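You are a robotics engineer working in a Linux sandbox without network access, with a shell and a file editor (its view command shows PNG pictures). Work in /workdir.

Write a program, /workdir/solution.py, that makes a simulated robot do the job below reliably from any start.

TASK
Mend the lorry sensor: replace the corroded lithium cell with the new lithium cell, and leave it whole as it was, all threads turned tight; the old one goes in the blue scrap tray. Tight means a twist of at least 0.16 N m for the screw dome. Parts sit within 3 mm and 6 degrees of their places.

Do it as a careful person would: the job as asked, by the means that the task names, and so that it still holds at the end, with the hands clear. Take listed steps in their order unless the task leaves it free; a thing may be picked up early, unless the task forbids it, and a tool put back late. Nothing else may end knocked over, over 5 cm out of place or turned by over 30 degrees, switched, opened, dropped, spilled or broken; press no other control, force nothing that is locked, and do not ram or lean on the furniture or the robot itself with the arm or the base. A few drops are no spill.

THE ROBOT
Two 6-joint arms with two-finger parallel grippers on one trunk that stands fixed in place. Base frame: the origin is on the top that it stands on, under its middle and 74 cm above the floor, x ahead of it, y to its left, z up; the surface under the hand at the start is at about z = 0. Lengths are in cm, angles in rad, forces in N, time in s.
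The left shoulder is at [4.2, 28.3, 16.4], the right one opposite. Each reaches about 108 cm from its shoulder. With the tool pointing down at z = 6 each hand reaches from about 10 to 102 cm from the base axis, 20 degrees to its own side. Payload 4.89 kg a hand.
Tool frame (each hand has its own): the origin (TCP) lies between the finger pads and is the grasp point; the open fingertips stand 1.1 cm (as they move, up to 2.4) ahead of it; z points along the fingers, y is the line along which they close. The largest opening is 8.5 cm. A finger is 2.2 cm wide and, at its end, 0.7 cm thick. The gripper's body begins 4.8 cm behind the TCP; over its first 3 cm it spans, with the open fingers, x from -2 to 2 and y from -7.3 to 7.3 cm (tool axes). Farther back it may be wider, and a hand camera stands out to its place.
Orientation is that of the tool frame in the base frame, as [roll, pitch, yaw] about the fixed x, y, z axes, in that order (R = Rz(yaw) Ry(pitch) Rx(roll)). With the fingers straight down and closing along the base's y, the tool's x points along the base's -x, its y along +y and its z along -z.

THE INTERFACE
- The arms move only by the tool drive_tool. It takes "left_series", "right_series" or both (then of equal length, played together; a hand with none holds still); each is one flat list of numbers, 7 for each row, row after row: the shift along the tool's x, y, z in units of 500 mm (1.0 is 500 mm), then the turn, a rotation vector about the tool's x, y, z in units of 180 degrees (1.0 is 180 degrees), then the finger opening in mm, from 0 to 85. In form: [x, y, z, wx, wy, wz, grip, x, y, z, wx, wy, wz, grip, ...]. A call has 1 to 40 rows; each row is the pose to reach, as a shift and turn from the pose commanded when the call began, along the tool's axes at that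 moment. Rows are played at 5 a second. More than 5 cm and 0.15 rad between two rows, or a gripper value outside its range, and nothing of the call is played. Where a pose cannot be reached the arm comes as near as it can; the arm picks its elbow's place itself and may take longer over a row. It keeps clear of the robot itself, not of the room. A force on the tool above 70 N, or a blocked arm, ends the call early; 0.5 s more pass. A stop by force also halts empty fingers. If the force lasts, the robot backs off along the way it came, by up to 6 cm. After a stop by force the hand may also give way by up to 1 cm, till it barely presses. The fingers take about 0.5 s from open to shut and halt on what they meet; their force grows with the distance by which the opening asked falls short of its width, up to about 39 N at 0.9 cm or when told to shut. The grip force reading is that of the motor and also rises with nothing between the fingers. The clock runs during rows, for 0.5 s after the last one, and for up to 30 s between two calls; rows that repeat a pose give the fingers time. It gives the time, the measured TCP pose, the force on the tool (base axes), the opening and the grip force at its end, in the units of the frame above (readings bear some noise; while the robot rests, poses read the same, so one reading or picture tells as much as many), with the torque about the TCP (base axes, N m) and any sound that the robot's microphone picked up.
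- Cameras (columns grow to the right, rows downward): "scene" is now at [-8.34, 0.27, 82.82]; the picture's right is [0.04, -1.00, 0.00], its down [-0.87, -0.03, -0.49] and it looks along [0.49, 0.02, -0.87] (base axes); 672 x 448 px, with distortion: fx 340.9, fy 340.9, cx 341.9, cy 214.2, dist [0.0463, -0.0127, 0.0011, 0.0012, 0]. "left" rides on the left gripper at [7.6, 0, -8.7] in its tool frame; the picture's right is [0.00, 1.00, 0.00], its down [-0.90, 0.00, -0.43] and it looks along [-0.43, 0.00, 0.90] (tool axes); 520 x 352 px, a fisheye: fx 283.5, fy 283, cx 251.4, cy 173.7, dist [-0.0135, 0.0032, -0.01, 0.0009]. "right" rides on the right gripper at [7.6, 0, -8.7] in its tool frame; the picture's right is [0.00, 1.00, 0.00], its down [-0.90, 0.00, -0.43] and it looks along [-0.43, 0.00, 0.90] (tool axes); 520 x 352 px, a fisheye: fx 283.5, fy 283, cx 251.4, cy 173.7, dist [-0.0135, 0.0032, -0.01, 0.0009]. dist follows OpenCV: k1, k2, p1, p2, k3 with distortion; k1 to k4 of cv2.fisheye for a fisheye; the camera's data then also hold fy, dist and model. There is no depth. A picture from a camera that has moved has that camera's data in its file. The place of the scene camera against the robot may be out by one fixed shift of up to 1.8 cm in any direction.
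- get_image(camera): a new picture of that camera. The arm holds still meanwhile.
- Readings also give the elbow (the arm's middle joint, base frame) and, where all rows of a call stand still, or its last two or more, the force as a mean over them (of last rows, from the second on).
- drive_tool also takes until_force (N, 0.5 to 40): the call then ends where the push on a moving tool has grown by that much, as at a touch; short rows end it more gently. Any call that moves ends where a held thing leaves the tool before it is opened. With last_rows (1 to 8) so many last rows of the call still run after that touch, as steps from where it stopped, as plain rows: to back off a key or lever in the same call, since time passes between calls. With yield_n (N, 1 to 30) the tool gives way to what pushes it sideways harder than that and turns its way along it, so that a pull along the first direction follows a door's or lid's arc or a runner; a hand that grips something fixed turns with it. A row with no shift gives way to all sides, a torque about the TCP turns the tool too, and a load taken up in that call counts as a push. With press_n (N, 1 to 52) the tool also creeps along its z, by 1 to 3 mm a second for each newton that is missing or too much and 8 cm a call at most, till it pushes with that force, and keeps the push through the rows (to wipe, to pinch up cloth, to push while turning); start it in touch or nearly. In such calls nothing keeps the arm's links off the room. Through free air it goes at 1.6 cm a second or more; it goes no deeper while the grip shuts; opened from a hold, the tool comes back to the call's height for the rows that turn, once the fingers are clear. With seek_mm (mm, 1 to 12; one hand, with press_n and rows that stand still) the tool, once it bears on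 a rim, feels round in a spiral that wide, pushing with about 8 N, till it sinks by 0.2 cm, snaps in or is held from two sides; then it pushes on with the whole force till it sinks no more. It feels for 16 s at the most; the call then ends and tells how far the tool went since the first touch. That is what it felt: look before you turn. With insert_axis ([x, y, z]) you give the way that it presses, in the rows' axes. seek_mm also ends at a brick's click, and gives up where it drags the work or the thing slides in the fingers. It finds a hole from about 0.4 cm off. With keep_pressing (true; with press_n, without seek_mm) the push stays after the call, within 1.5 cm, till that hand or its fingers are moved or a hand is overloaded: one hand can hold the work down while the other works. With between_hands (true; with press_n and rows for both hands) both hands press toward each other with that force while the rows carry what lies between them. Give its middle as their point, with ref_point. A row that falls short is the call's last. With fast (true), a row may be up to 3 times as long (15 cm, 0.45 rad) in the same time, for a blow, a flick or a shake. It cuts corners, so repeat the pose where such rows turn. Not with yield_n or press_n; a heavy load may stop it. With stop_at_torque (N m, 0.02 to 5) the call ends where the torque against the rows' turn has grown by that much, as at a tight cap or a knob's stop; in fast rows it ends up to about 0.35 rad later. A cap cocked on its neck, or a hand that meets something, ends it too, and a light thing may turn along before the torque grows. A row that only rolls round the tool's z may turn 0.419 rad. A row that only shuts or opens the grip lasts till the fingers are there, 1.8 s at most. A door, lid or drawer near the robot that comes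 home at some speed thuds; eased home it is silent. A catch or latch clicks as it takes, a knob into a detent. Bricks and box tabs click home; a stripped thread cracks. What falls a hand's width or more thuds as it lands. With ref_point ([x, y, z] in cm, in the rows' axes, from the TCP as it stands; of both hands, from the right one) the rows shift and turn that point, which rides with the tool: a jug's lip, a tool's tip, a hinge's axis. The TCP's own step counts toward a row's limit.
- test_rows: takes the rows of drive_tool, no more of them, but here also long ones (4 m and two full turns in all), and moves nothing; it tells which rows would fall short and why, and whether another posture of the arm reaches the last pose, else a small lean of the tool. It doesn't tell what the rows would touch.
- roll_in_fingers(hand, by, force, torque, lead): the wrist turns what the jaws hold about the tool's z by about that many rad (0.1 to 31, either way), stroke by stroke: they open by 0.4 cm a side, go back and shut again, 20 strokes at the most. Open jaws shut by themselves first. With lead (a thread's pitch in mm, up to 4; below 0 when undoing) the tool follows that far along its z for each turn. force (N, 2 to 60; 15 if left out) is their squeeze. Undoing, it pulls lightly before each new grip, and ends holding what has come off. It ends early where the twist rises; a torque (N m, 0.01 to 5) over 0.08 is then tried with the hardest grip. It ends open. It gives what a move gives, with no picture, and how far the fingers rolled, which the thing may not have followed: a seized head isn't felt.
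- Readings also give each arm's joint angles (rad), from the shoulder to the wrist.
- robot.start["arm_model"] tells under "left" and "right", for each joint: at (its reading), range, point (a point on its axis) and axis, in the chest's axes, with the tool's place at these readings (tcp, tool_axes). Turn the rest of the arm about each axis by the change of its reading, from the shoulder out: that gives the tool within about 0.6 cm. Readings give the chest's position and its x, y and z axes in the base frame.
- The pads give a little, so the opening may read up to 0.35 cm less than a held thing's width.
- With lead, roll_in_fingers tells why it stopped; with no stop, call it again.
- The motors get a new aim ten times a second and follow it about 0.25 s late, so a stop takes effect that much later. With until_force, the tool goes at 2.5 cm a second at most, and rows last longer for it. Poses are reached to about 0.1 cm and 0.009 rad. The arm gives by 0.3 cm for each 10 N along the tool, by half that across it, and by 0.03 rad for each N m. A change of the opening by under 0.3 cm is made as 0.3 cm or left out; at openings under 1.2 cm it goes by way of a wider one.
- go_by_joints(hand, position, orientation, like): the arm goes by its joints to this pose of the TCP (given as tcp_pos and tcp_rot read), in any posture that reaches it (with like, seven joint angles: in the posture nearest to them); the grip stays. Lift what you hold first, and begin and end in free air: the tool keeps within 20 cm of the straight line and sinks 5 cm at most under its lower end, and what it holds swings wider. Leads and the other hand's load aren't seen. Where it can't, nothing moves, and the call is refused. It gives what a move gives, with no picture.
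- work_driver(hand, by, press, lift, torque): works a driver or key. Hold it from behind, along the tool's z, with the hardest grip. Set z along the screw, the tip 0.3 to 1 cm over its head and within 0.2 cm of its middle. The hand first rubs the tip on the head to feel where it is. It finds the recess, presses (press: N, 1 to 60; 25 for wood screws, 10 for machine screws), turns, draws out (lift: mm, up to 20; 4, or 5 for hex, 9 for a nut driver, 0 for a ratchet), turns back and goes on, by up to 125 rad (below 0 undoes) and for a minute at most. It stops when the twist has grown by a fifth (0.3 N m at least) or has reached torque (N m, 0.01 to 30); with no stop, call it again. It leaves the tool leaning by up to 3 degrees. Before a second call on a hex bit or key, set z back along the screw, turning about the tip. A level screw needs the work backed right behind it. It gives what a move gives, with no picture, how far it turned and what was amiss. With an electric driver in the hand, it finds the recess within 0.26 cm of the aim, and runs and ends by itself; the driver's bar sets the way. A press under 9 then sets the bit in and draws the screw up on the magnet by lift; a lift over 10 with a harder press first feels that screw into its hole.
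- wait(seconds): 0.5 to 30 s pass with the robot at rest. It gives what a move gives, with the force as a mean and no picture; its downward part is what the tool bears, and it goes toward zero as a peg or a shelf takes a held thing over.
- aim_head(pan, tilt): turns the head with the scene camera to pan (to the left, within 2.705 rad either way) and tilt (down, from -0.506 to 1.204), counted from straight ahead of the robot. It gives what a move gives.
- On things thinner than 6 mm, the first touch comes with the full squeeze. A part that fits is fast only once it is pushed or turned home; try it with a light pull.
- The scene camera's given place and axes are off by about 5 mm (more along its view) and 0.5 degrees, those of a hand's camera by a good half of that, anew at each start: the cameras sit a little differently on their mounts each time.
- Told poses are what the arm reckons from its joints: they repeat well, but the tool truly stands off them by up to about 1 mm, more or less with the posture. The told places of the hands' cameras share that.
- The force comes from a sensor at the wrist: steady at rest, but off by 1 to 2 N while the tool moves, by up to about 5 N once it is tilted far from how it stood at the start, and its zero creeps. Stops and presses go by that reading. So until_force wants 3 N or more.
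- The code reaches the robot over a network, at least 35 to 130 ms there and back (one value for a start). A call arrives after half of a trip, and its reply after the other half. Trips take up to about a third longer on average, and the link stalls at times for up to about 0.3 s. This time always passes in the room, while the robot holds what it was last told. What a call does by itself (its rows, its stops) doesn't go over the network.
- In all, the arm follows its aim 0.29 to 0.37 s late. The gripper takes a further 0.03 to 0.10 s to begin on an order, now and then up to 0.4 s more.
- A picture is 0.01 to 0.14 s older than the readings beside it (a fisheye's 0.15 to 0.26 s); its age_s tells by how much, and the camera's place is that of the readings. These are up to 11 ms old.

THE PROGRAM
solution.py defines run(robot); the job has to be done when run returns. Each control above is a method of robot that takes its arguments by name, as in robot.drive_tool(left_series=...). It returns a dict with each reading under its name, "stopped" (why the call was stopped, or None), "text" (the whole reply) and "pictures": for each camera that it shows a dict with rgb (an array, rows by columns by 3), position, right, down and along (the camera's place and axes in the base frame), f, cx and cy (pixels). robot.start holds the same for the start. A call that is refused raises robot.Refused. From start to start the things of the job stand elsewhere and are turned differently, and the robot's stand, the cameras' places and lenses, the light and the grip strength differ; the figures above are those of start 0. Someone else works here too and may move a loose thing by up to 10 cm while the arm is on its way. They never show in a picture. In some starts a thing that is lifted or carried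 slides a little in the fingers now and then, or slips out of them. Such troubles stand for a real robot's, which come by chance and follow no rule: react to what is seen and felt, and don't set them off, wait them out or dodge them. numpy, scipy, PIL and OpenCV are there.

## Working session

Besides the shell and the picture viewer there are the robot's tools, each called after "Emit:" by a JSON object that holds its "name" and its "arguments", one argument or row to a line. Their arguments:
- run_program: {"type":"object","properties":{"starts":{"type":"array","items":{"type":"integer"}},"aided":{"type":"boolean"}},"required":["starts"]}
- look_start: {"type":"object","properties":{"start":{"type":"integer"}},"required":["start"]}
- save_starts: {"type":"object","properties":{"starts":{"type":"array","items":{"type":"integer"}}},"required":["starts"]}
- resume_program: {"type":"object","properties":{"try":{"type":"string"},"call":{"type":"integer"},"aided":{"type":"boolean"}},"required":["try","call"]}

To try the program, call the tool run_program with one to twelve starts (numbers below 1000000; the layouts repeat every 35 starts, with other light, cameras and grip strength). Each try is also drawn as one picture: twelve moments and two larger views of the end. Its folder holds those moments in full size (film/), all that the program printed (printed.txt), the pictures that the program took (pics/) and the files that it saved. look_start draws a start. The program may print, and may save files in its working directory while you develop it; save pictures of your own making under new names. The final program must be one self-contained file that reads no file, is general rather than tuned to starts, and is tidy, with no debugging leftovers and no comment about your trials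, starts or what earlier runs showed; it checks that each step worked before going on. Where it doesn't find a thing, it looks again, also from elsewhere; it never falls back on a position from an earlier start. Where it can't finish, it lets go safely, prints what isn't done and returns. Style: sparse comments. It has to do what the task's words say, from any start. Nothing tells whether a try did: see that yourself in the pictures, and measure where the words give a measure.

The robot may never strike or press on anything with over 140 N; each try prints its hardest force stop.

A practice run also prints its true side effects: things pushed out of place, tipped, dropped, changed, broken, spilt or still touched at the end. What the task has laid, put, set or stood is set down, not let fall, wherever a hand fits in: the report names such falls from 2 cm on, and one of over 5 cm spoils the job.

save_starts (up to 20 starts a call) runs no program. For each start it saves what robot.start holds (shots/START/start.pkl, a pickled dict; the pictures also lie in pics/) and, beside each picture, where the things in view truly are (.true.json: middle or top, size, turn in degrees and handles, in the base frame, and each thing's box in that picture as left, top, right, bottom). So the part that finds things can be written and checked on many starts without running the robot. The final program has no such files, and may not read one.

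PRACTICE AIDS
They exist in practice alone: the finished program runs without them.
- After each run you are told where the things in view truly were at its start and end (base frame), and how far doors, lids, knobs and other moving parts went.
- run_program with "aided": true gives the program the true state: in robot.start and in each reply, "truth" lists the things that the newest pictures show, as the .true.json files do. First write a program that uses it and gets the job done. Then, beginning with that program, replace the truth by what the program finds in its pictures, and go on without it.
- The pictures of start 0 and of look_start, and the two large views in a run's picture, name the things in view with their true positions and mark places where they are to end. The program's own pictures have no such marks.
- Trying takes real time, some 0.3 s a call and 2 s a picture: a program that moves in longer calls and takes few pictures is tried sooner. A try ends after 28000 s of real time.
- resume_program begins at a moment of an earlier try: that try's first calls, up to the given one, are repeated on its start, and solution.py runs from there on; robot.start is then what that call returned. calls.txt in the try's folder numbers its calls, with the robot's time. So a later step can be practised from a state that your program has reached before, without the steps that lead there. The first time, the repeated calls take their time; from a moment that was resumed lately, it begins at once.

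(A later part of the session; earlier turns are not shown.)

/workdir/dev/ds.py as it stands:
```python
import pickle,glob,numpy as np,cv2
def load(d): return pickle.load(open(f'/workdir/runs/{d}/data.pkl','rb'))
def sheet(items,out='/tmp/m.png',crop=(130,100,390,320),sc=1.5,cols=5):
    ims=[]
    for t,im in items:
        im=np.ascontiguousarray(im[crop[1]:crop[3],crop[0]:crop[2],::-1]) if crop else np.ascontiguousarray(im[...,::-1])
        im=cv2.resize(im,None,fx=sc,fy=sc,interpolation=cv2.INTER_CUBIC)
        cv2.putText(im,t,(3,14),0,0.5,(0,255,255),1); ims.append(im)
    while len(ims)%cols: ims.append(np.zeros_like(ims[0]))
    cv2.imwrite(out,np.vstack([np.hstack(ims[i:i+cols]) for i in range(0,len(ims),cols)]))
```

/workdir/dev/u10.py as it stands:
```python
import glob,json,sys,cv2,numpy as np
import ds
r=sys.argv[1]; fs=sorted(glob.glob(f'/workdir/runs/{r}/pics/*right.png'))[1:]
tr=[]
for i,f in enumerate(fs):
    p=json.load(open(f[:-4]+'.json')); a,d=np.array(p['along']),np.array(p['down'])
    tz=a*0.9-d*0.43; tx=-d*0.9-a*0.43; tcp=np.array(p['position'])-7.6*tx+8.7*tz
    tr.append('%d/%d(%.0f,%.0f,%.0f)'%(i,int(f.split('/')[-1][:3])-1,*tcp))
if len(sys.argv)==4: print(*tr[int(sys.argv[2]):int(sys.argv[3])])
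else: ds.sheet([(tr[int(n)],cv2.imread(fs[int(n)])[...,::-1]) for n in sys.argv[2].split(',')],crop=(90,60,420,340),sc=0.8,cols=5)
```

```bash
cd /workdir/dev; for s in 398 404 407; do echo == $s; python3 u10.py 050_start$s 10 75; done; ls /workdir/runs/050_start398
```

```text
== 398
10/67(27,10,9) 11/74(27,10,7) 12/76(27,10,7) 13/80(36,9,12) 14/89(36,9,9) 15/91(37,3,9) 16/93(27,10,9) 17/100(27,10,7) 18/102(27,10,8) 19/106(36,18,9) 20/114(36,18,9) 21/116(42,17,9) 22/118(27,10,9) 23/125(27,10,6) 24/127(27,10,7) 25/131(40,1,9) 26/139(40,1,9) 27/141(34,1,9) 28/143(27,10,9) 29/150(27,10,6) 30/152(27,10,6) 31/155(30,-5,9) 32/157(29,-5,8) 33/165(29,-5,9) 34/167(34,-8,9) 35/170(29,-5,9) 36/172(40,-7,10) 37/174(39,-6,10) 38/176(33,-6,9) 39/183(39,-6,5) 40/187(27,10,8) 41/188(27,10,8) 42/197(27,10,9) 43/199(40,1,9) 44/201(34,1,9) 45/208(40,1,4) 46/212(27,10,9) 47/213(27,10,9) 48/222(27,10,9) 49/224(36,18,9) 50/226(42,17,9) 51/237(36,9,9) 52/239(37,3,9) 53/241(36,18,9) 54/244(42,18,9) 55/246(36,20,9) 56/252(42,18,4) 57/257(27,10,9) 58/258(27,10,9) 59/266(27,10,9) 60/268(36,9,9) 61/270(36,3,9) 62/278(36,9,5) 63/282(27,10,12) 64/283(27,10,12) 65/294(27,10,9) 66/296(27,10,9) 67/311(27,10,9) 68/334(27,10,9) 69/338(27,11,9) 70/340(29,-5,9) 71/342(35,-8,9) 72/344(29,-5,9)
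== 404
10/66(25,-4,9) 11/73(25,-4,7) 12/75(25,-4,7) 13/79(35,-4,12) 14/87(35,-4,9) 15/90(34,-10,9) 16/92(25,-4,9) 17/99(25,-4,7) 18/101(25,-4,8) 19/105(34,5,9) 20/113(34,5,9) 21/115(39,3,10) 22/117(25,-4,10) 23/124(25,-4,6) 24/126(25,-4,7) 25/129(25,8,8) 26/132(39,-19,9) 27/140(39,-19,9) 28/142(41,-13,9) 29/144(25,-4,9) 30/151(25,-4,6) 31/153(25,-4,6) 32/156(29,-23,8) 33/164(29,-22,9) 34/166(29,-16,9) 35/169(29,-22,9) 36/171(37,-12,9) 37/173(37,-11,9) 38/175(37,-5,9) 39/182(37,-11,5) 40/186(25,-4,8) 41/187(25,-4,8) 42/196(25,-4,9) 43/198(39,-19,10) 44/200(41,-13,9) 45/207(39,-19,4) 46/211(25,-4,9) 47/212(25,-4,9) 48/215(27,11,9) 49/223(27,11,9) 50/225(33,9,9) 51/232(27,11,4) 52/236(25,-4,9) 53/237(25,-4,9) 54/246(25,-4,9) 55/248(34,5,9) 56/250(39,3,9) 57/256(34,5,4) 58/261(25,-4,9) 59/262(25,-4,9) 60/270(25,-4,9) 61/273(35,-4,9) 62/275(34,-10,9) 63/281(35,-4,5) 64/285(25,-4,12) 65/286(25,-4,12) 66/296(25,-4,9) 67/298(25,-4,9) 68/313(25,-4,9) 69/333(25,-4,9) 70/337(25,-4,10) 71/340(29,-22,9) 72/342(29,-16,9) 73/344(29,-22,9)
== 407
10/67(22,8,9) 11/74(22,8,7) 12/76(22,8,7) 13/80(31,9,12) 14/88(30,9,9) 15/91(33,4,9) 16/93(22,8,9) 17/100(22,8,7) 18/102(22,8,8) 19/106(31,0,9) 20/114(31,0,9) 21/116(37,1,9) 22/118(22,8,9) 23/125(22,8,6) 24/127(22,8,7) 25/131(26,-6,9) 26/139(25,-6,9) 27/141(31,-5,9) 28/143(22,8,9) 29/150(22,8,6) 30/152(22,8,6) 31/155(30,-18,8) 32/163(30,-18,9) 33/165(30,-12,9) 34/168(30,-18,9) 35/170(38,-7,9) 36/172(32,-7,9) 37/179(38,-7,4) 38/183(22,8,8) 39/184(22,8,8) 40/193(22,8,9) 41/195(25,-6,9) 42/197(31,-5,9) 43/208(30,9,9) 44/210(32,4,9) 45/213(25,-6,9) 46/215(33,-5,9) 47/217(39,-4,9) 48/223(33,-5,4) 49/228(22,8,9) 50/229(22,8,9) 51/237(22,8,9) 52/240(31,0,9) 53/242(37,1,9) 54/248(31,0,4) 55/253(22,8,9) 56/254(22,8,9) 57/262(22,8,9) 58/264(30,9,9) 59/266(32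,4,9) 60/273(30,10,5) 61/277(22,8,12) 62/278(22,8,12) 63/289(22,8,9) 64/291(22,8,9) 65/306(21,8,9) 66/326(22,9,9) 67/329(22,9,9) 68/333(30,-18,10) 69/335(30,-12,10) 70/337(30,-18,10)
calls.txt
film
film.png
pics
printed.txt
solution.py
```

```bash
cd /workdir/dev; python3 u10.py 050_start398 "20,21,49,50,51,52,53,54,55,56" && cp /tmp/m.png /tmp/m398.png; python3 u10.py 050_start404 "44,45,46,47,48,49,50,51,52,54" && cp /tmp/m.png /tmp/m404.png; python3 u10.py 050_start407 "26,27,41,42,43,44,45,46,47,48" && cp /tmp/m.png /tmp/m407.png; sed -n 222,250p ../runs/050_start398/calls.txt | cut -c1-160; echo; sed -n 192,225p ../runs/050_start407/calls.txt | cut -c1-160
```

```text
222 334.7 s get_image
223 335.0 s get_image
224 336.2 s drive_tool
225 337.3 s drive_tool
226 338.4 s drive_tool
227 340.9 s drive_tool
228 342.5 s drive_tool
229 343.8 s drive_tool
230 344.9 s drive_tool
231 345.0 s get_image
232 348.9 s drive_tool
233 348.9 s get_image
234 350.4 s drive_tool
235 350.5 s get_image
236 355.9 s drive_tool
237 357.2 s drive_tool
238 359.9 s drive_tool
239 361.4 s drive_tool
240 362.6 s drive_tool
241 364.3 s drive_tool
242 364.4 s get_image
243 366.1 s drive_tool
244 368.5 s drive_tool
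245 372.2 s drive_tool
246 372.2 s get_image
247 372.5 s get_image
248 373.6 s drive_tool
249 374.7 s drive_tool
250 375.9 s drive_tool

192 306.6 s drive_tool
193 308.6 s drive_tool
194 311.4 s drive_tool
195 311.5 s get_image
196 311.7 s get_image
197 313.0 s drive_tool
198 314.1 s drive_tool
199 315.3 s drive_tool
200 319.5 s drive_tool
201 321.1 s drive_tool
202 322.4 s drive_tool
203 323.6 s drive_tool
204 323.7 s get_image
205 325.7 s drive_tool
206 325.8 s get_image
207 327.6 s drive_tool
208 327.7 s get_image
209 329.2 s drive_tool
210 332.4 s drive_tool
211 334.0 s drive_tool
212 335.1 s drive_tool
213 336.9 s drive_tool
214 337.0 s get_image
215 338.8 s drive_tool
216 340.8 s drive_tool
217 343.2 s drive_tool
218 343.3 s get_image
219 343.5 s get_image
220 344.8 s drive_tool
221 345.9 s drive_tool
222 347.1 s drive_tool
223 350.0 s drive_tool
224 351.6 s drive_tool
225 352.9 s drive_tool
```

View /tmp/m398.png

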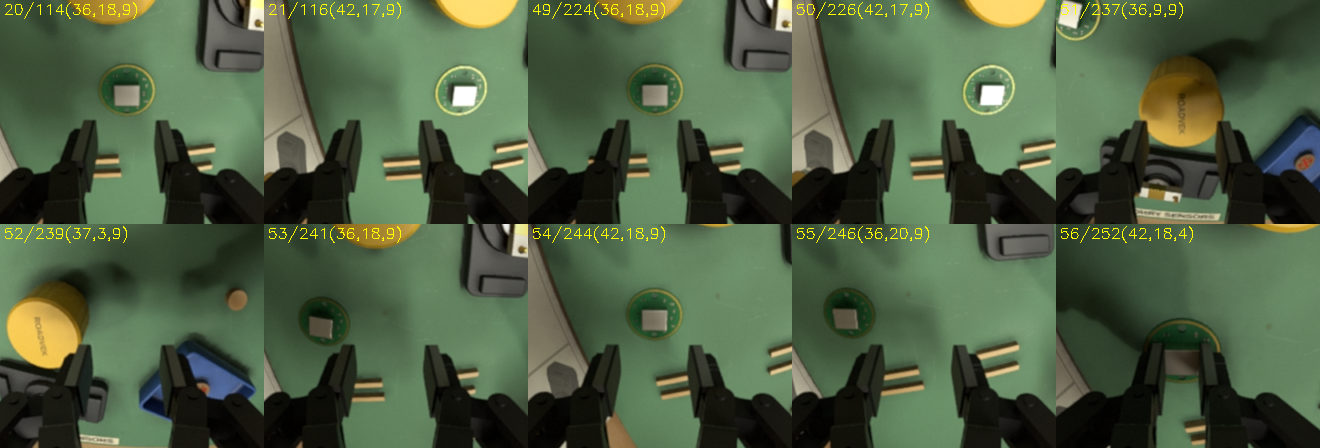

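View /tmp/m404.png

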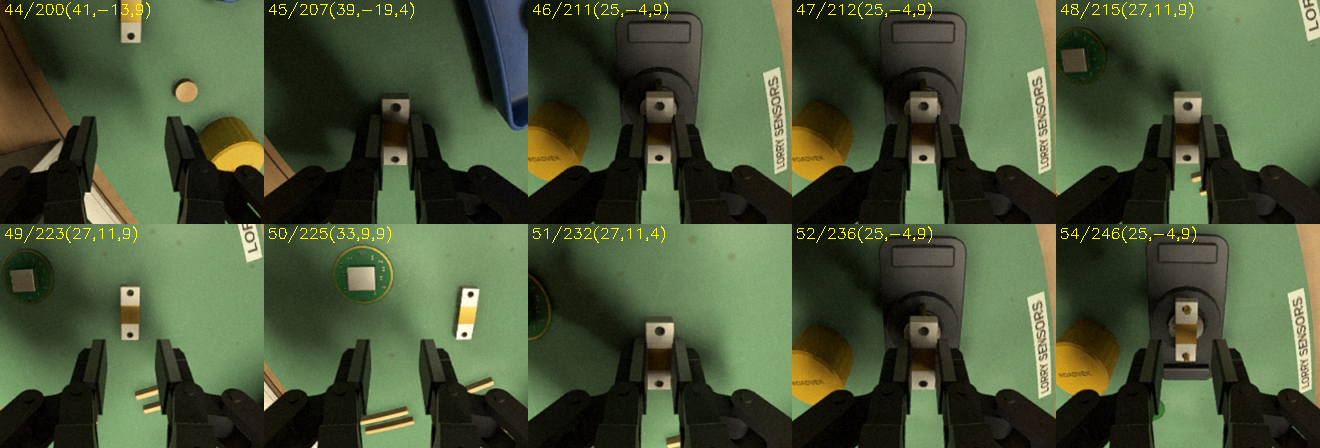

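View /tmp/m407.png

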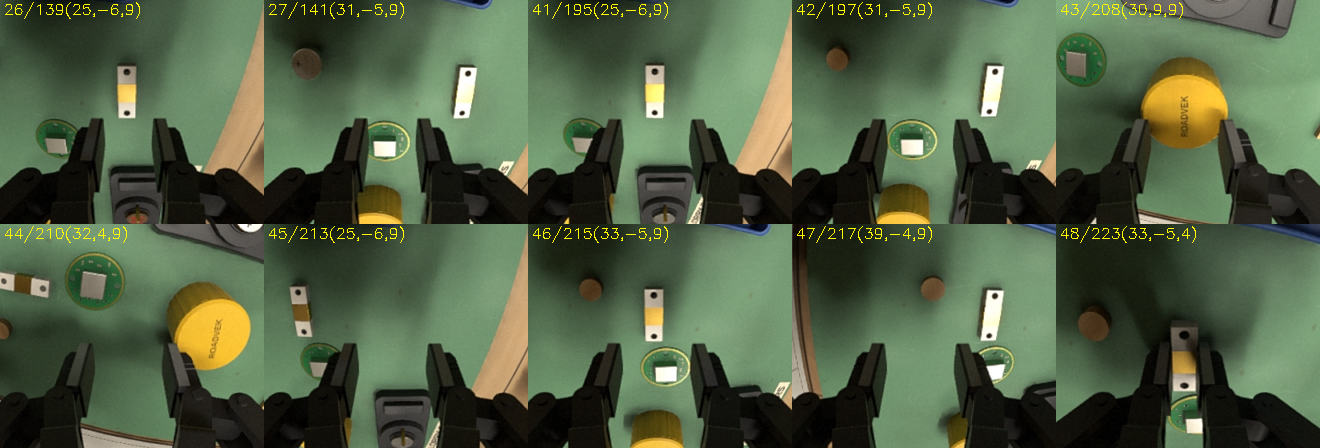

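```bash
cd /workdir/runs; ls 050_start398/pics | grep png | awk -F_ '$1>=222 && $1<=242'; echo; ls 050_start407/pics | grep png | awk -F_ '$1>=194 && $1<=214'; ls 050_start398/film; grep -n "def fetch\|def pick\|def take\|def grip\|def collect" ../solution.py; cmp 050_start398/solution.py ../solution.py && echo same
```

```text
223_right.png
225_right.png
227_right.png
238_right.png
240_right.png
242_right.png

194_right.png
196_right.png
198_right.png
209_right.png
211_right.png
214_right.png
00_0s.png
01_25s.png
02_49s.png
03_77s.png
04_106s.png
05_135s.png
06_161s.png
07_204s.png
08_254s.png
09_317s.png
10_399s.png
11_486s.png
579:    def grip_yaw(self, thing):
726:    def grip(self, part, pose, yaw, bite):
741:    def pick(self, part, pose):
872:    def grip_dome(self, rise, turn):
894:    def take_off_dome(self):
902:    def take_out(self, part, turn=0.0):
same
```

```bash
cd /workdir; grep -n "^def \|^class \|    def " solution.py
```

```text
28:def frame(pose):
32:def placed(points, pose):
36:def level(xy, z, yaw=0.0):
40:def shifted(pose, delta):
46:def relative(pose, origin):
53:def apart(a, b):
57:def tilt(pose):
61:def wrap(angle, period=2 * np.pi):
65:def ramp(value, low, high):
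69:def circle(radius, z, x=0.0):
74:def oblong(hx, hy, z, corner=0.0):
81:def box(xs, ys, zs):
85:def along(loop, spacing):
97:def sample(image, uv):
104:def tints(rgb):
110:def grid(middle, half, step):
116:def clearance(bare, step):
121:def camera_axes(pic):
125:class View:
128:    def __init__(self, pic, place, axes, mount):
147:    def aim(self, mount):
153:    def project(self, points):
171:    def silhouette(self, solid):
177:    def cover(self, solids, margin=2):
187:    def colours(self, points):
194:class Line:
197:    def __init__(self, points, channel, sign, spacing=0.1, solid=False, front=False, sharp=False, play=1.0):
201:    def match(self, view, pose, reach, hidden):
236:def solve(residual, start, spread, weight, scale):
248:class Thing:
255:    def __init__(self, name, size, corner, patches, lines, sure, blockers=(), turns=0,
264:    def outside(self, x, y):
269:    def distance(self, pose, points):
273:    def candidates(self, view, middle, reach):
300:    def fit(self, views, start, spread=(1, 1, 0, 0.3, 0, 0), slack=7, mount=None):
312:        def residual(values):
344:def lettering(view, pose):
404:class Trouble(Exception):
408:def tip_reach(opening):
413:def pointing_down(pose):
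417:class Hand:
420:    def __init__(self, robot, side):
426:    def read(self, reply):
434:    def within_range(self, yaw):
437:    def move(self, xy=None, z=None, yaw=None, opening=None, step=4.0, hold=1, **feel):
470:    def correct(self, goal, z, **feel):
475:    def fingers(self):
486:class Job:
487:    def __init__(self, robot):
501:    def look(self, blank_held=True):
511:    def place_board(self, view):
527:    def find_board(self):
537:    def spot(self, view, thing, middle, reach):
564:    def survey(self, wanted):
579:    def grip_yaw(self, thing):
592:        def room(yaw):
598:    def find(self, thing):
614:    def step_aside(self, ways):
619:    def search(self, thing):
628:    def seat(self, part):
631:    def look_from_behind(self):
635:    def seated(self, part):
642:    def perched(self, part):
655:    def lying(self, part):
676:    def locate(self, part):
690:    def calibrate(self):
704:    def safe_height(self):
711:    def rise(self):
716:    def travel(self, xy, yaw=None):
722:    def check_grip(self):
726:    def grip(self, part, pose, yaw, bite):
741:    def pick(self, part, pose):
781:    def clear_way(self, part):
790:    def slid(self, view):
795:    def release(self):
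801:    def set_down(self, xy, floor):
814:    def park(self):
832:    def recover(self):
850:    def persist(self, step, *args):
866:    def prepare(self):
872:    def grip_dome(self, rise, turn):
877:    def unscrew(self):
894:    def take_off_dome(self):
902:    def take_out(self, part, turn=0.0):
910:    def scrap(self):
923:    def insert(self):
955:    def put_in(self, part):
964:    def tighten(self):
989:    def inspect(self):
998:    def make_room(self):
1005:    def finish(self):
1011:def run(robot):
```

```bash
cd /workdir; sed -n 700,1040p solution.py; sed -n 214,233p runs/050_start398/calls.txt; sed -n 186,205p runs/050_start407/calls.txt
```

```text
        self.mount, self.where[BODY] = mount, pose

    # Moving

    def safe_height(self):
        """The lowest height at which the hand and its load clear everything, even if the load sinks in the fingers."""
        if self.held is None:
            return self.hover
        top = BOARD_TOP + RADIO.seat + RADIO.height if self.held is DOME else POST_TOP
        return top + 0.1 + self.held.height - self.held.bite - self.in_hand[Z]

    def rise(self):
        for _ in range(2):
            if self.hand.pose[Z] < self.safe_height() - 0.2:
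                self.hand.move(z=self.safe_height(), step=1.0 if self.held else 2.0)

    def travel(self, xy, yaw=None):
        self.rise()
        self.hand.lean = np.zeros(2)
        self.hand.move(xy, self.safe_height(), yaw, step=2.0 if self.held else 4.0)
        self.check_grip()

    def check_grip(self):
        if self.held and abs(self.hand.opening - self.held.width) > 0.3:
            raise Trouble(f'the {self.held.name} has left the fingers')

    def grip(self, part, pose, yaw, bite):
        """Shut the fingers on a part; after a miss they come less wide, to fit a tight spot."""
        hand = self.hand
        goal = np.r_[placed((0, 0, bite + tip_reach(part.width)), pose), yaw, 0, 0]
        self.rise()
        axes = frame(pose) @ frame(level((0, 0), 0, yaw - pose[YAW]))
        hand.lean = Rotation.from_matrix(axes).as_euler('ZYX')[1:] * MAX_LEAN / max(tilt(pose), MAX_LEAN)
        hand.move(goal, self.hover, yaw, part.width + (0.6 if self.missed.count(part) % 2 else 1.4))
        if hand.move(z=goal[Z] + 0.4, step=0.5, until_force=6) or hand.correct(goal, goal[Z], step=0.2, until_force=6):
            raise Trouble(f'the fingers met something on the way to the {part.name}')
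        hand.correct(goal, goal[Z])
        hand.move(opening=0, hold=3)
        if abs(hand.opening - part.width) > 0.15:
            raise Trouble(f'the fingers did not close on the {part.name}')

    def pick(self, part, pose):
        hand = self.hand
        yaw = self.grip_yaw(BODY if part in self.inside else part)
        if part.turns:
            yaw += wrap(pose[YAW] - yaw, np.pi)
        elif part not in self.inside:
            yaw = hand.within_range(yaw + 0.8 * (self.missed.count(part) // 2))
        slant = max(tilt(pose) - MAX_LEAN, 0)
        try:
            self.grip(part, pose, yaw, part.bite + slant)
        except Trouble:
            self.missed.append(part)
            self.clear_way(part)
            raise
        self.missed = [other for other in self.missed if other is not part]
        if tilt(pose) > 0.1:
            hang = tip_reach(part.width) + part.bite + slant * (1 + part.half[0])
            self.held, self.in_hand = part, level((0, 0), -hang, pose[YAW] - yaw)
            raise Trouble(f'the {part.name} does not lie flat')
        in_hand = relative(pose, hand.pose)
        in_hand[Y] = 0
        if part is not DOME:
            in_hand[YAW] = np.pi * abs(round(wrap(in_hand[YAW]) / np.pi)) * (part.turns > 0)
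        view = self.look()
        seen, share = part.fit([view], shifted(hand.pose, in_hand), (1, 0.1, 0, 0.02, 0, 0))
        if share > 0.5 and abs(relative(seen, hand.pose)[X] - in_hand[X]) > 0.2:
            raise Trouble(f'the {part.name} is not where it should be in the fingers')
        self.held, self.in_hand, self.as_gripped = part, in_hand, relative(seen, hand.pose)
        bottom = hand.aim[Z]
        hand.move(z=bottom + 0.7, step=0.2)
        if part in self.inside:
            before = COVERED.fit([view], self.where[BODY], slack=4)[0]
            after, share = COVERED.fit([self.look()], before, (0, 0, 1, 0, 0, 0))
            if share > 0.5 and after[Z] - before[Z] > 0.4:
                hand.move(z=bottom, step=0.2)
                self.held = None
                raise Trouble(f'the {part.name} lifts the sensor with it')
        self.inside.discard(part)
        self.rise()

    def clear_way(self, part):
        """Move the loose dome aside if it stands too close to a part for the fingers."""
        self.recover()
        if part is not DOME and DOME not in self.inside:
            pose = self.locate(DOME)
            if DOME.distance(pose, self.where[part]) < 4.5:
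                self.pick(DOME, pose)
                self.park()

    def slid(self, view):
        """How far the held part seems to have moved in the fingers since it was gripped."""
        seen, share = self.held.fit([view], shifted(self.hand.pose, self.as_gripped), (1, 0.1, 0, 0.02, 0, 0))
        return apart(relative(seen, self.hand.pose), self.as_gripped) if share > 0.45 else np.inf

    def release(self):
        part, self.held = self.held, None
        self.where[part] = shifted(self.hand.pose, self.in_hand)
        self.hand.move(opening=part.width + 1.4, hold=2)
        self.rise()

    def set_down(self, xy, floor):
        """Lower the held part till it touches and let go, unless something is in the way."""
        hand, part = self.hand, self.held
        self.travel(xy)
        z = floor - self.in_hand[Z]
        if hand.move(z=z + 0.4 + part.height - part.bite, step=0.5, hold=0, until_force=5):
            return False
        hand.move(z=z - 1.2, step=0.12, hold=0, until_force=4)
        self.check_grip()
        self.release()
        self.where[part][Z] = floor
        return True

    def park(self):
        """Set the held part down on the nearest free place on the board."""
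        for attempt in range(6):
            if not len(self.free):
                break
            room = np.min([thing.distance(pose, self.free) for thing, pose in self.where.items()
                           if thing is not self.held and thing not in self.inside], 0)
            offset = self.free[:, :2] - self.where[BODY][:2]
            cost = np.hypot(*offset.T) + 0.3 * np.maximum(offset[:, Y], 0) + 20 * np.maximum(6.0 - room, 0)
            place = self.free[cost.argmin()]
            self.travel(place)
            kinds, seen = self.look().colours(grid(level(place, BOARD_TOP), 6, 0.25))
            bare = clearance((kinds[..., MAT] > 0.5) | ~seen, 0.25)[24, 24] > self.held.half[0] + 1
            if (bare or attempt > 2) and self.set_down(place, BOARD_TOP):
                return
            self.free = self.free[np.linalg.norm(self.free - place, axis=1) > 3]
        raise Trouble('there is no free place on the board')

    def recover(self):
        """Get the hand empty and clear."""
        hand, part = self.hand, self.held
        if part:
            hand.move(hold=2)
            if abs(hand.opening - part.width) <= 0.3:
                return self.park()
            self.held, self.hover = None, HOVER + part.height
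            self.fallen.append(part)
            self.where[part] = level(hand.pose, BOARD_TOP, hand.pose[YAW] + self.in_hand[YAW])
            if BODY.distance(self.where[BODY], hand.pose) < 2:
                self.inside.add(part)
        elif hand.asked == 0:
            hand.move(opening=hand.opening + 1.4, hold=2)
        self.rise()
        if hand.asked < 2.5:
            hand.move(opening=4.0, hold=2)

    def persist(self, step, *args):
        """Repeat a step till it reports its goal as reached."""
        reason, empty = 'too many attempts', True
        for _ in range(10):
            try:
                if not empty:
                    self.recover()
                    empty = True
                if step(*args):
                    return
            except Trouble as trouble:
                reason, empty = str(trouble), False
        raise Trouble(reason)

    # Steps of the job

    def prepare(self):
        self.where = {}
        self.survey([BODY, TRAY, NEW_CELL])
        self.calibrate()
        return True

    def grip_dome(self, rise, turn):
        body = self.where[BODY]
        self.grip(DOME, body + [0, 0, DOME_HOME + rise, 0, 0, 0], self.hand.mid_yaw + turn, 2.0)
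        return body

    def unscrew(self):
        """One stroke of the dome, pressing on it so that the body can't turn along."""
        hand = self.hand
        self.find(BODY)
        back = 1.2 if self.undone > THREAD_TURN else 0.0  # once back on the thread, it has to be turned in first
        body = self.grip_dome(THREAD_RISE * min(1, self.undone / THREAD_TURN), back - STROKE / 2)
        start, press = hand.aim[YAW] - back, 10 if self.undone else 16
        hand.move(yaw=start, hold=3, press_n=press)
        hand.move(body, yaw=start + 0.8, hold=0, press_n=press)
        if abs(hand.twist) > 0.25:
            hand.move(body, yaw=start, hold=0, press_n=press)
            raise Trouble('the dome does not come loose')
        for turn in (3.2, STROKE):
            hand.move(body, yaw=start + turn, hold=0, press_n=10)
        hand.move(opening=DOME.width + 1.4, hold=2)
        self.undone += STROKE - back

    def take_off_dome(self):
        """The dome's turn past the thread's end is carried along, so that it ends facing as it did."""
        while DOME in self.inside and (self.undone < THREAD_TURN or self.seated(DOME) is not None):
            self.unscrew()
            if self.undone > THREAD_TURN:
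                break
        return self.take_out(DOME, self.undone - THREAD_TURN if DOME in self.inside else 0.0)

    def take_out(self, part, turn=0.0):
        pose = self.locate(part)
        if BODY.distance(self.where[BODY], pose) > part.half[0]:
            return True
        self.pick(part, pose + [0, 0, 0, turn, 0, 0])
        self.park()
        return False

    def scrap(self):
        pose = self.locate(OLD_CELL)
        if OLD_CELL not in self.inside:
            self.find(TRAY)
            if TRAY.distance(self.where[TRAY], pose) < -1.0:
                return True
            pose = self.locate(OLD_CELL)
        self.pick(OLD_CELL, pose)
        self.find(TRAY)
        if not self.set_down(self.where[TRAY], TRAY_FLOOR):
            raise Trouble('something is in the way in the tray')
        return False

    def insert(self):
        """Lower the held part onto its seat, feeling round for the way in if it lands on something."""
        hand, part = self.hand, self.held
        self.find(BODY)
        view = self.look(blank_held=False)
        if self.regripped.count(part) < 3 and self.slid(view) > 0.1:
            self.regripped.append(part)
            raise Trouble(f'the {part.name} has slid in the fingers')
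        if part is DOME:
            self.in_hand[YAW] += lettering(view, shifted(hand.pose, self.in_hand))
        seat = self.seat(part)
        yaw = self.grip_yaw(BODY)
        if abs(yaw - hand.aim[YAW]) > 0.2:
            self.travel(seat, yaw)
        goal = shifted(level(seat, seat[Z], yaw), np.r_[-self.in_hand[:3], 0, 0, 0])
        rim, play, hop = part.entry
        for dx, dy in ((0, 0), (0, 0), (1, 0), (-1, 0), (0, 1), (0, -1), (2, 0), (-2, 0)):
            aim = shifted(goal, np.r_[dx * hop, dy * hop, 0, 0, 0, 0])
            hand.correct(aim, goal[Z] + rim + 0.5)
            hand.correct(aim, goal[Z] + rim + 0.3)
            hand.correct(aim, goal[Z] + rim + 0.15)
            touched = hand.move(z=goal[Z] - 0.8, step=0.12, hold=0, until_force=5)
            self.check_grip()
            if not touched:
                raise Trouble(f'the {part.name} met no seat')
            if hand.pose[Z] - goal[Z] < play:
                self.release()
                self.inside.add(part)
                return
            hand.move(z=max(hand.pose[Z] + 0.3, goal[Z] + rim + 0.5), step=0.4)
        raise Trouble(f'the {part.name} does not go in')

    def put_in(self, part):
        pose = self.locate(part)
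        miss = relative(pose, self.seat(part))
        if part in self.inside and np.hypot(miss[X], miss[Y]) < 0.17 and abs(miss[YAW]) < 0.08:
            return True
        self.pick(part, pose)
        self.insert()
        return False

    def tighten(self):
        """One stroke of the dome; at the thread's end, snug it up in small steps while reading the twist."""
        hand = self.hand
        self.find(BODY)
        body = self.grip_dome(0.2, STROKE / 2)
        hand.move(hold=3, press_n=14)
        home = False
        for _ in range(2):
            home = home or hand.move(body, yaw=hand.aim[YAW] - STROKE / 2, hold=0, press_n=14, stop_at_torque=0.25)
            home = home or hand.twist > 0.17
        self.twist = 0.0
        if home:
            hand.move(hold=3, press_n=15)
            hand.move(z=hand.aim[Z] - 0.4)
            firm = 0
            for _ in range(30):
                hand.move(yaw=hand.aim[YAW] - 0.012)
                self.twist = hand.twist
                firm += self.twist > 0.33
                if self.twist > 0.42 or firm > 7:
                    break
        hand.move(opening=DOME.width + 1.4, hold=2)
        self.rise()
        return self.twist > 0.3

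    def inspect(self):
        """Check from two sides that the dome sits as low as it did."""
        views = [self.find(BODY), self.look_from_behind()]
        home = self.where[BODY] + [0, 0, DOME_HOME, 0, 0, 0]
        pose, share = DOME.fit(views, home, (1, 1, 1, 0, 0, 0))
        if share < DOME.sure or pose[Z] > home[Z] + 0.15:
            raise Trouble('the dome stands proud of its seat')
        return True

    def make_room(self):
        for hand in (Hand(self.robot, 'left'), self.hand):
            hand.move(z=max(hand.aim[Z], 33), hold=0)
            hand.move((36, max(hand.aim[Y], 46)) if hand.side == 'left' else (36, hand.aim[Y]), hold=0)
        self.find_board()
        return True

    def finish(self):
        self.recover()
        self.hand.move(z=max(self.hand.aim[Z], 24))
        return True


def run(robot):
    job = Job(robot)
    steps = [('make room', job.make_room),
             ('find the sensor, the new cell and the tray', job.prepare),
             ('unscrew the dome and take it off', job.take_off_dome),
             ('take out the radio board', job.take_out, RADIO),
             ('take out the cell clamp', job.take_out, CLAMP),
             ('put the corroded cell in the tray', job.scrap),
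             ('put in the new cell', job.put_in, NEW_CELL),
             ('put back the cell clamp', job.put_in, CLAMP),
             ('put back the radio board', job.put_in, RADIO),
             ('put on the dome', job.put_in, DOME),
             ('tighten the dome', job.tighten),
             ('check the dome', job.inspect),
             ('check the tray', job.scrap)]
    done, reason = 0, None
    try:
        for _, *step in steps:
            job.persist(*step)
            done += 1
    except (Trouble, robot.Refused) as trouble:
        reason = trouble
    try:
        job.persist(job.finish)
    except (Trouble, robot.Refused) as trouble:
        print(f'The hand could not be cleared: {trouble}')
    if reason:
        print(f'Stopped: {reason}. Not done: ' + '; '.join(step[0] for step in steps[done:]) + '.')
    else:
        print(f'The sensor is mended, its dome tightened to {job.twist:.2f} N m; the corroded cell is in the tray.')
214 323.8 s drive_tool
215 325.4 s drive_tool
216 326.5 s drive_tool
217 328.2 s drive_tool
218 328.3 s get_image
219 330.0 s drive_tool
220 331.9 s drive_tool
221 334.7 s drive_tool
222 334.7 s get_image
223 335.0 s get_image
224 336.2 s drive_tool
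225 337.3 s drive_tool
226 338.4 s drive_tool
227 340.9 s drive_tool
228 342.5 s drive_tool
229 343.8 s drive_tool
230 344.9 s drive_tool
231 345.0 s get_image
232 348.9 s drive_tool
233 348.9 s get_image
186 296.8 s drive_tool
187 299.9 s drive_tool
188 301.5 s drive_tool
189 302.7 s drive_tool
190 304.7 s drive_tool
191 304.8 s get_image
192 306.6 s drive_tool
193 308.6 s drive_tool
194 311.4 s drive_tool
195 311.5 s get_image
196 311.7 s get_image
197 313.0 s drive_tool
198 314.1 s drive_tool
199 315.3 s drive_tool
200 319.5 s drive_tool
201 321.1 s drive_tool
202 322.4 s drive_tool
203 323.6 s drive_tool
204 323.7 s get_image
205 325.7 s drive_tool
```

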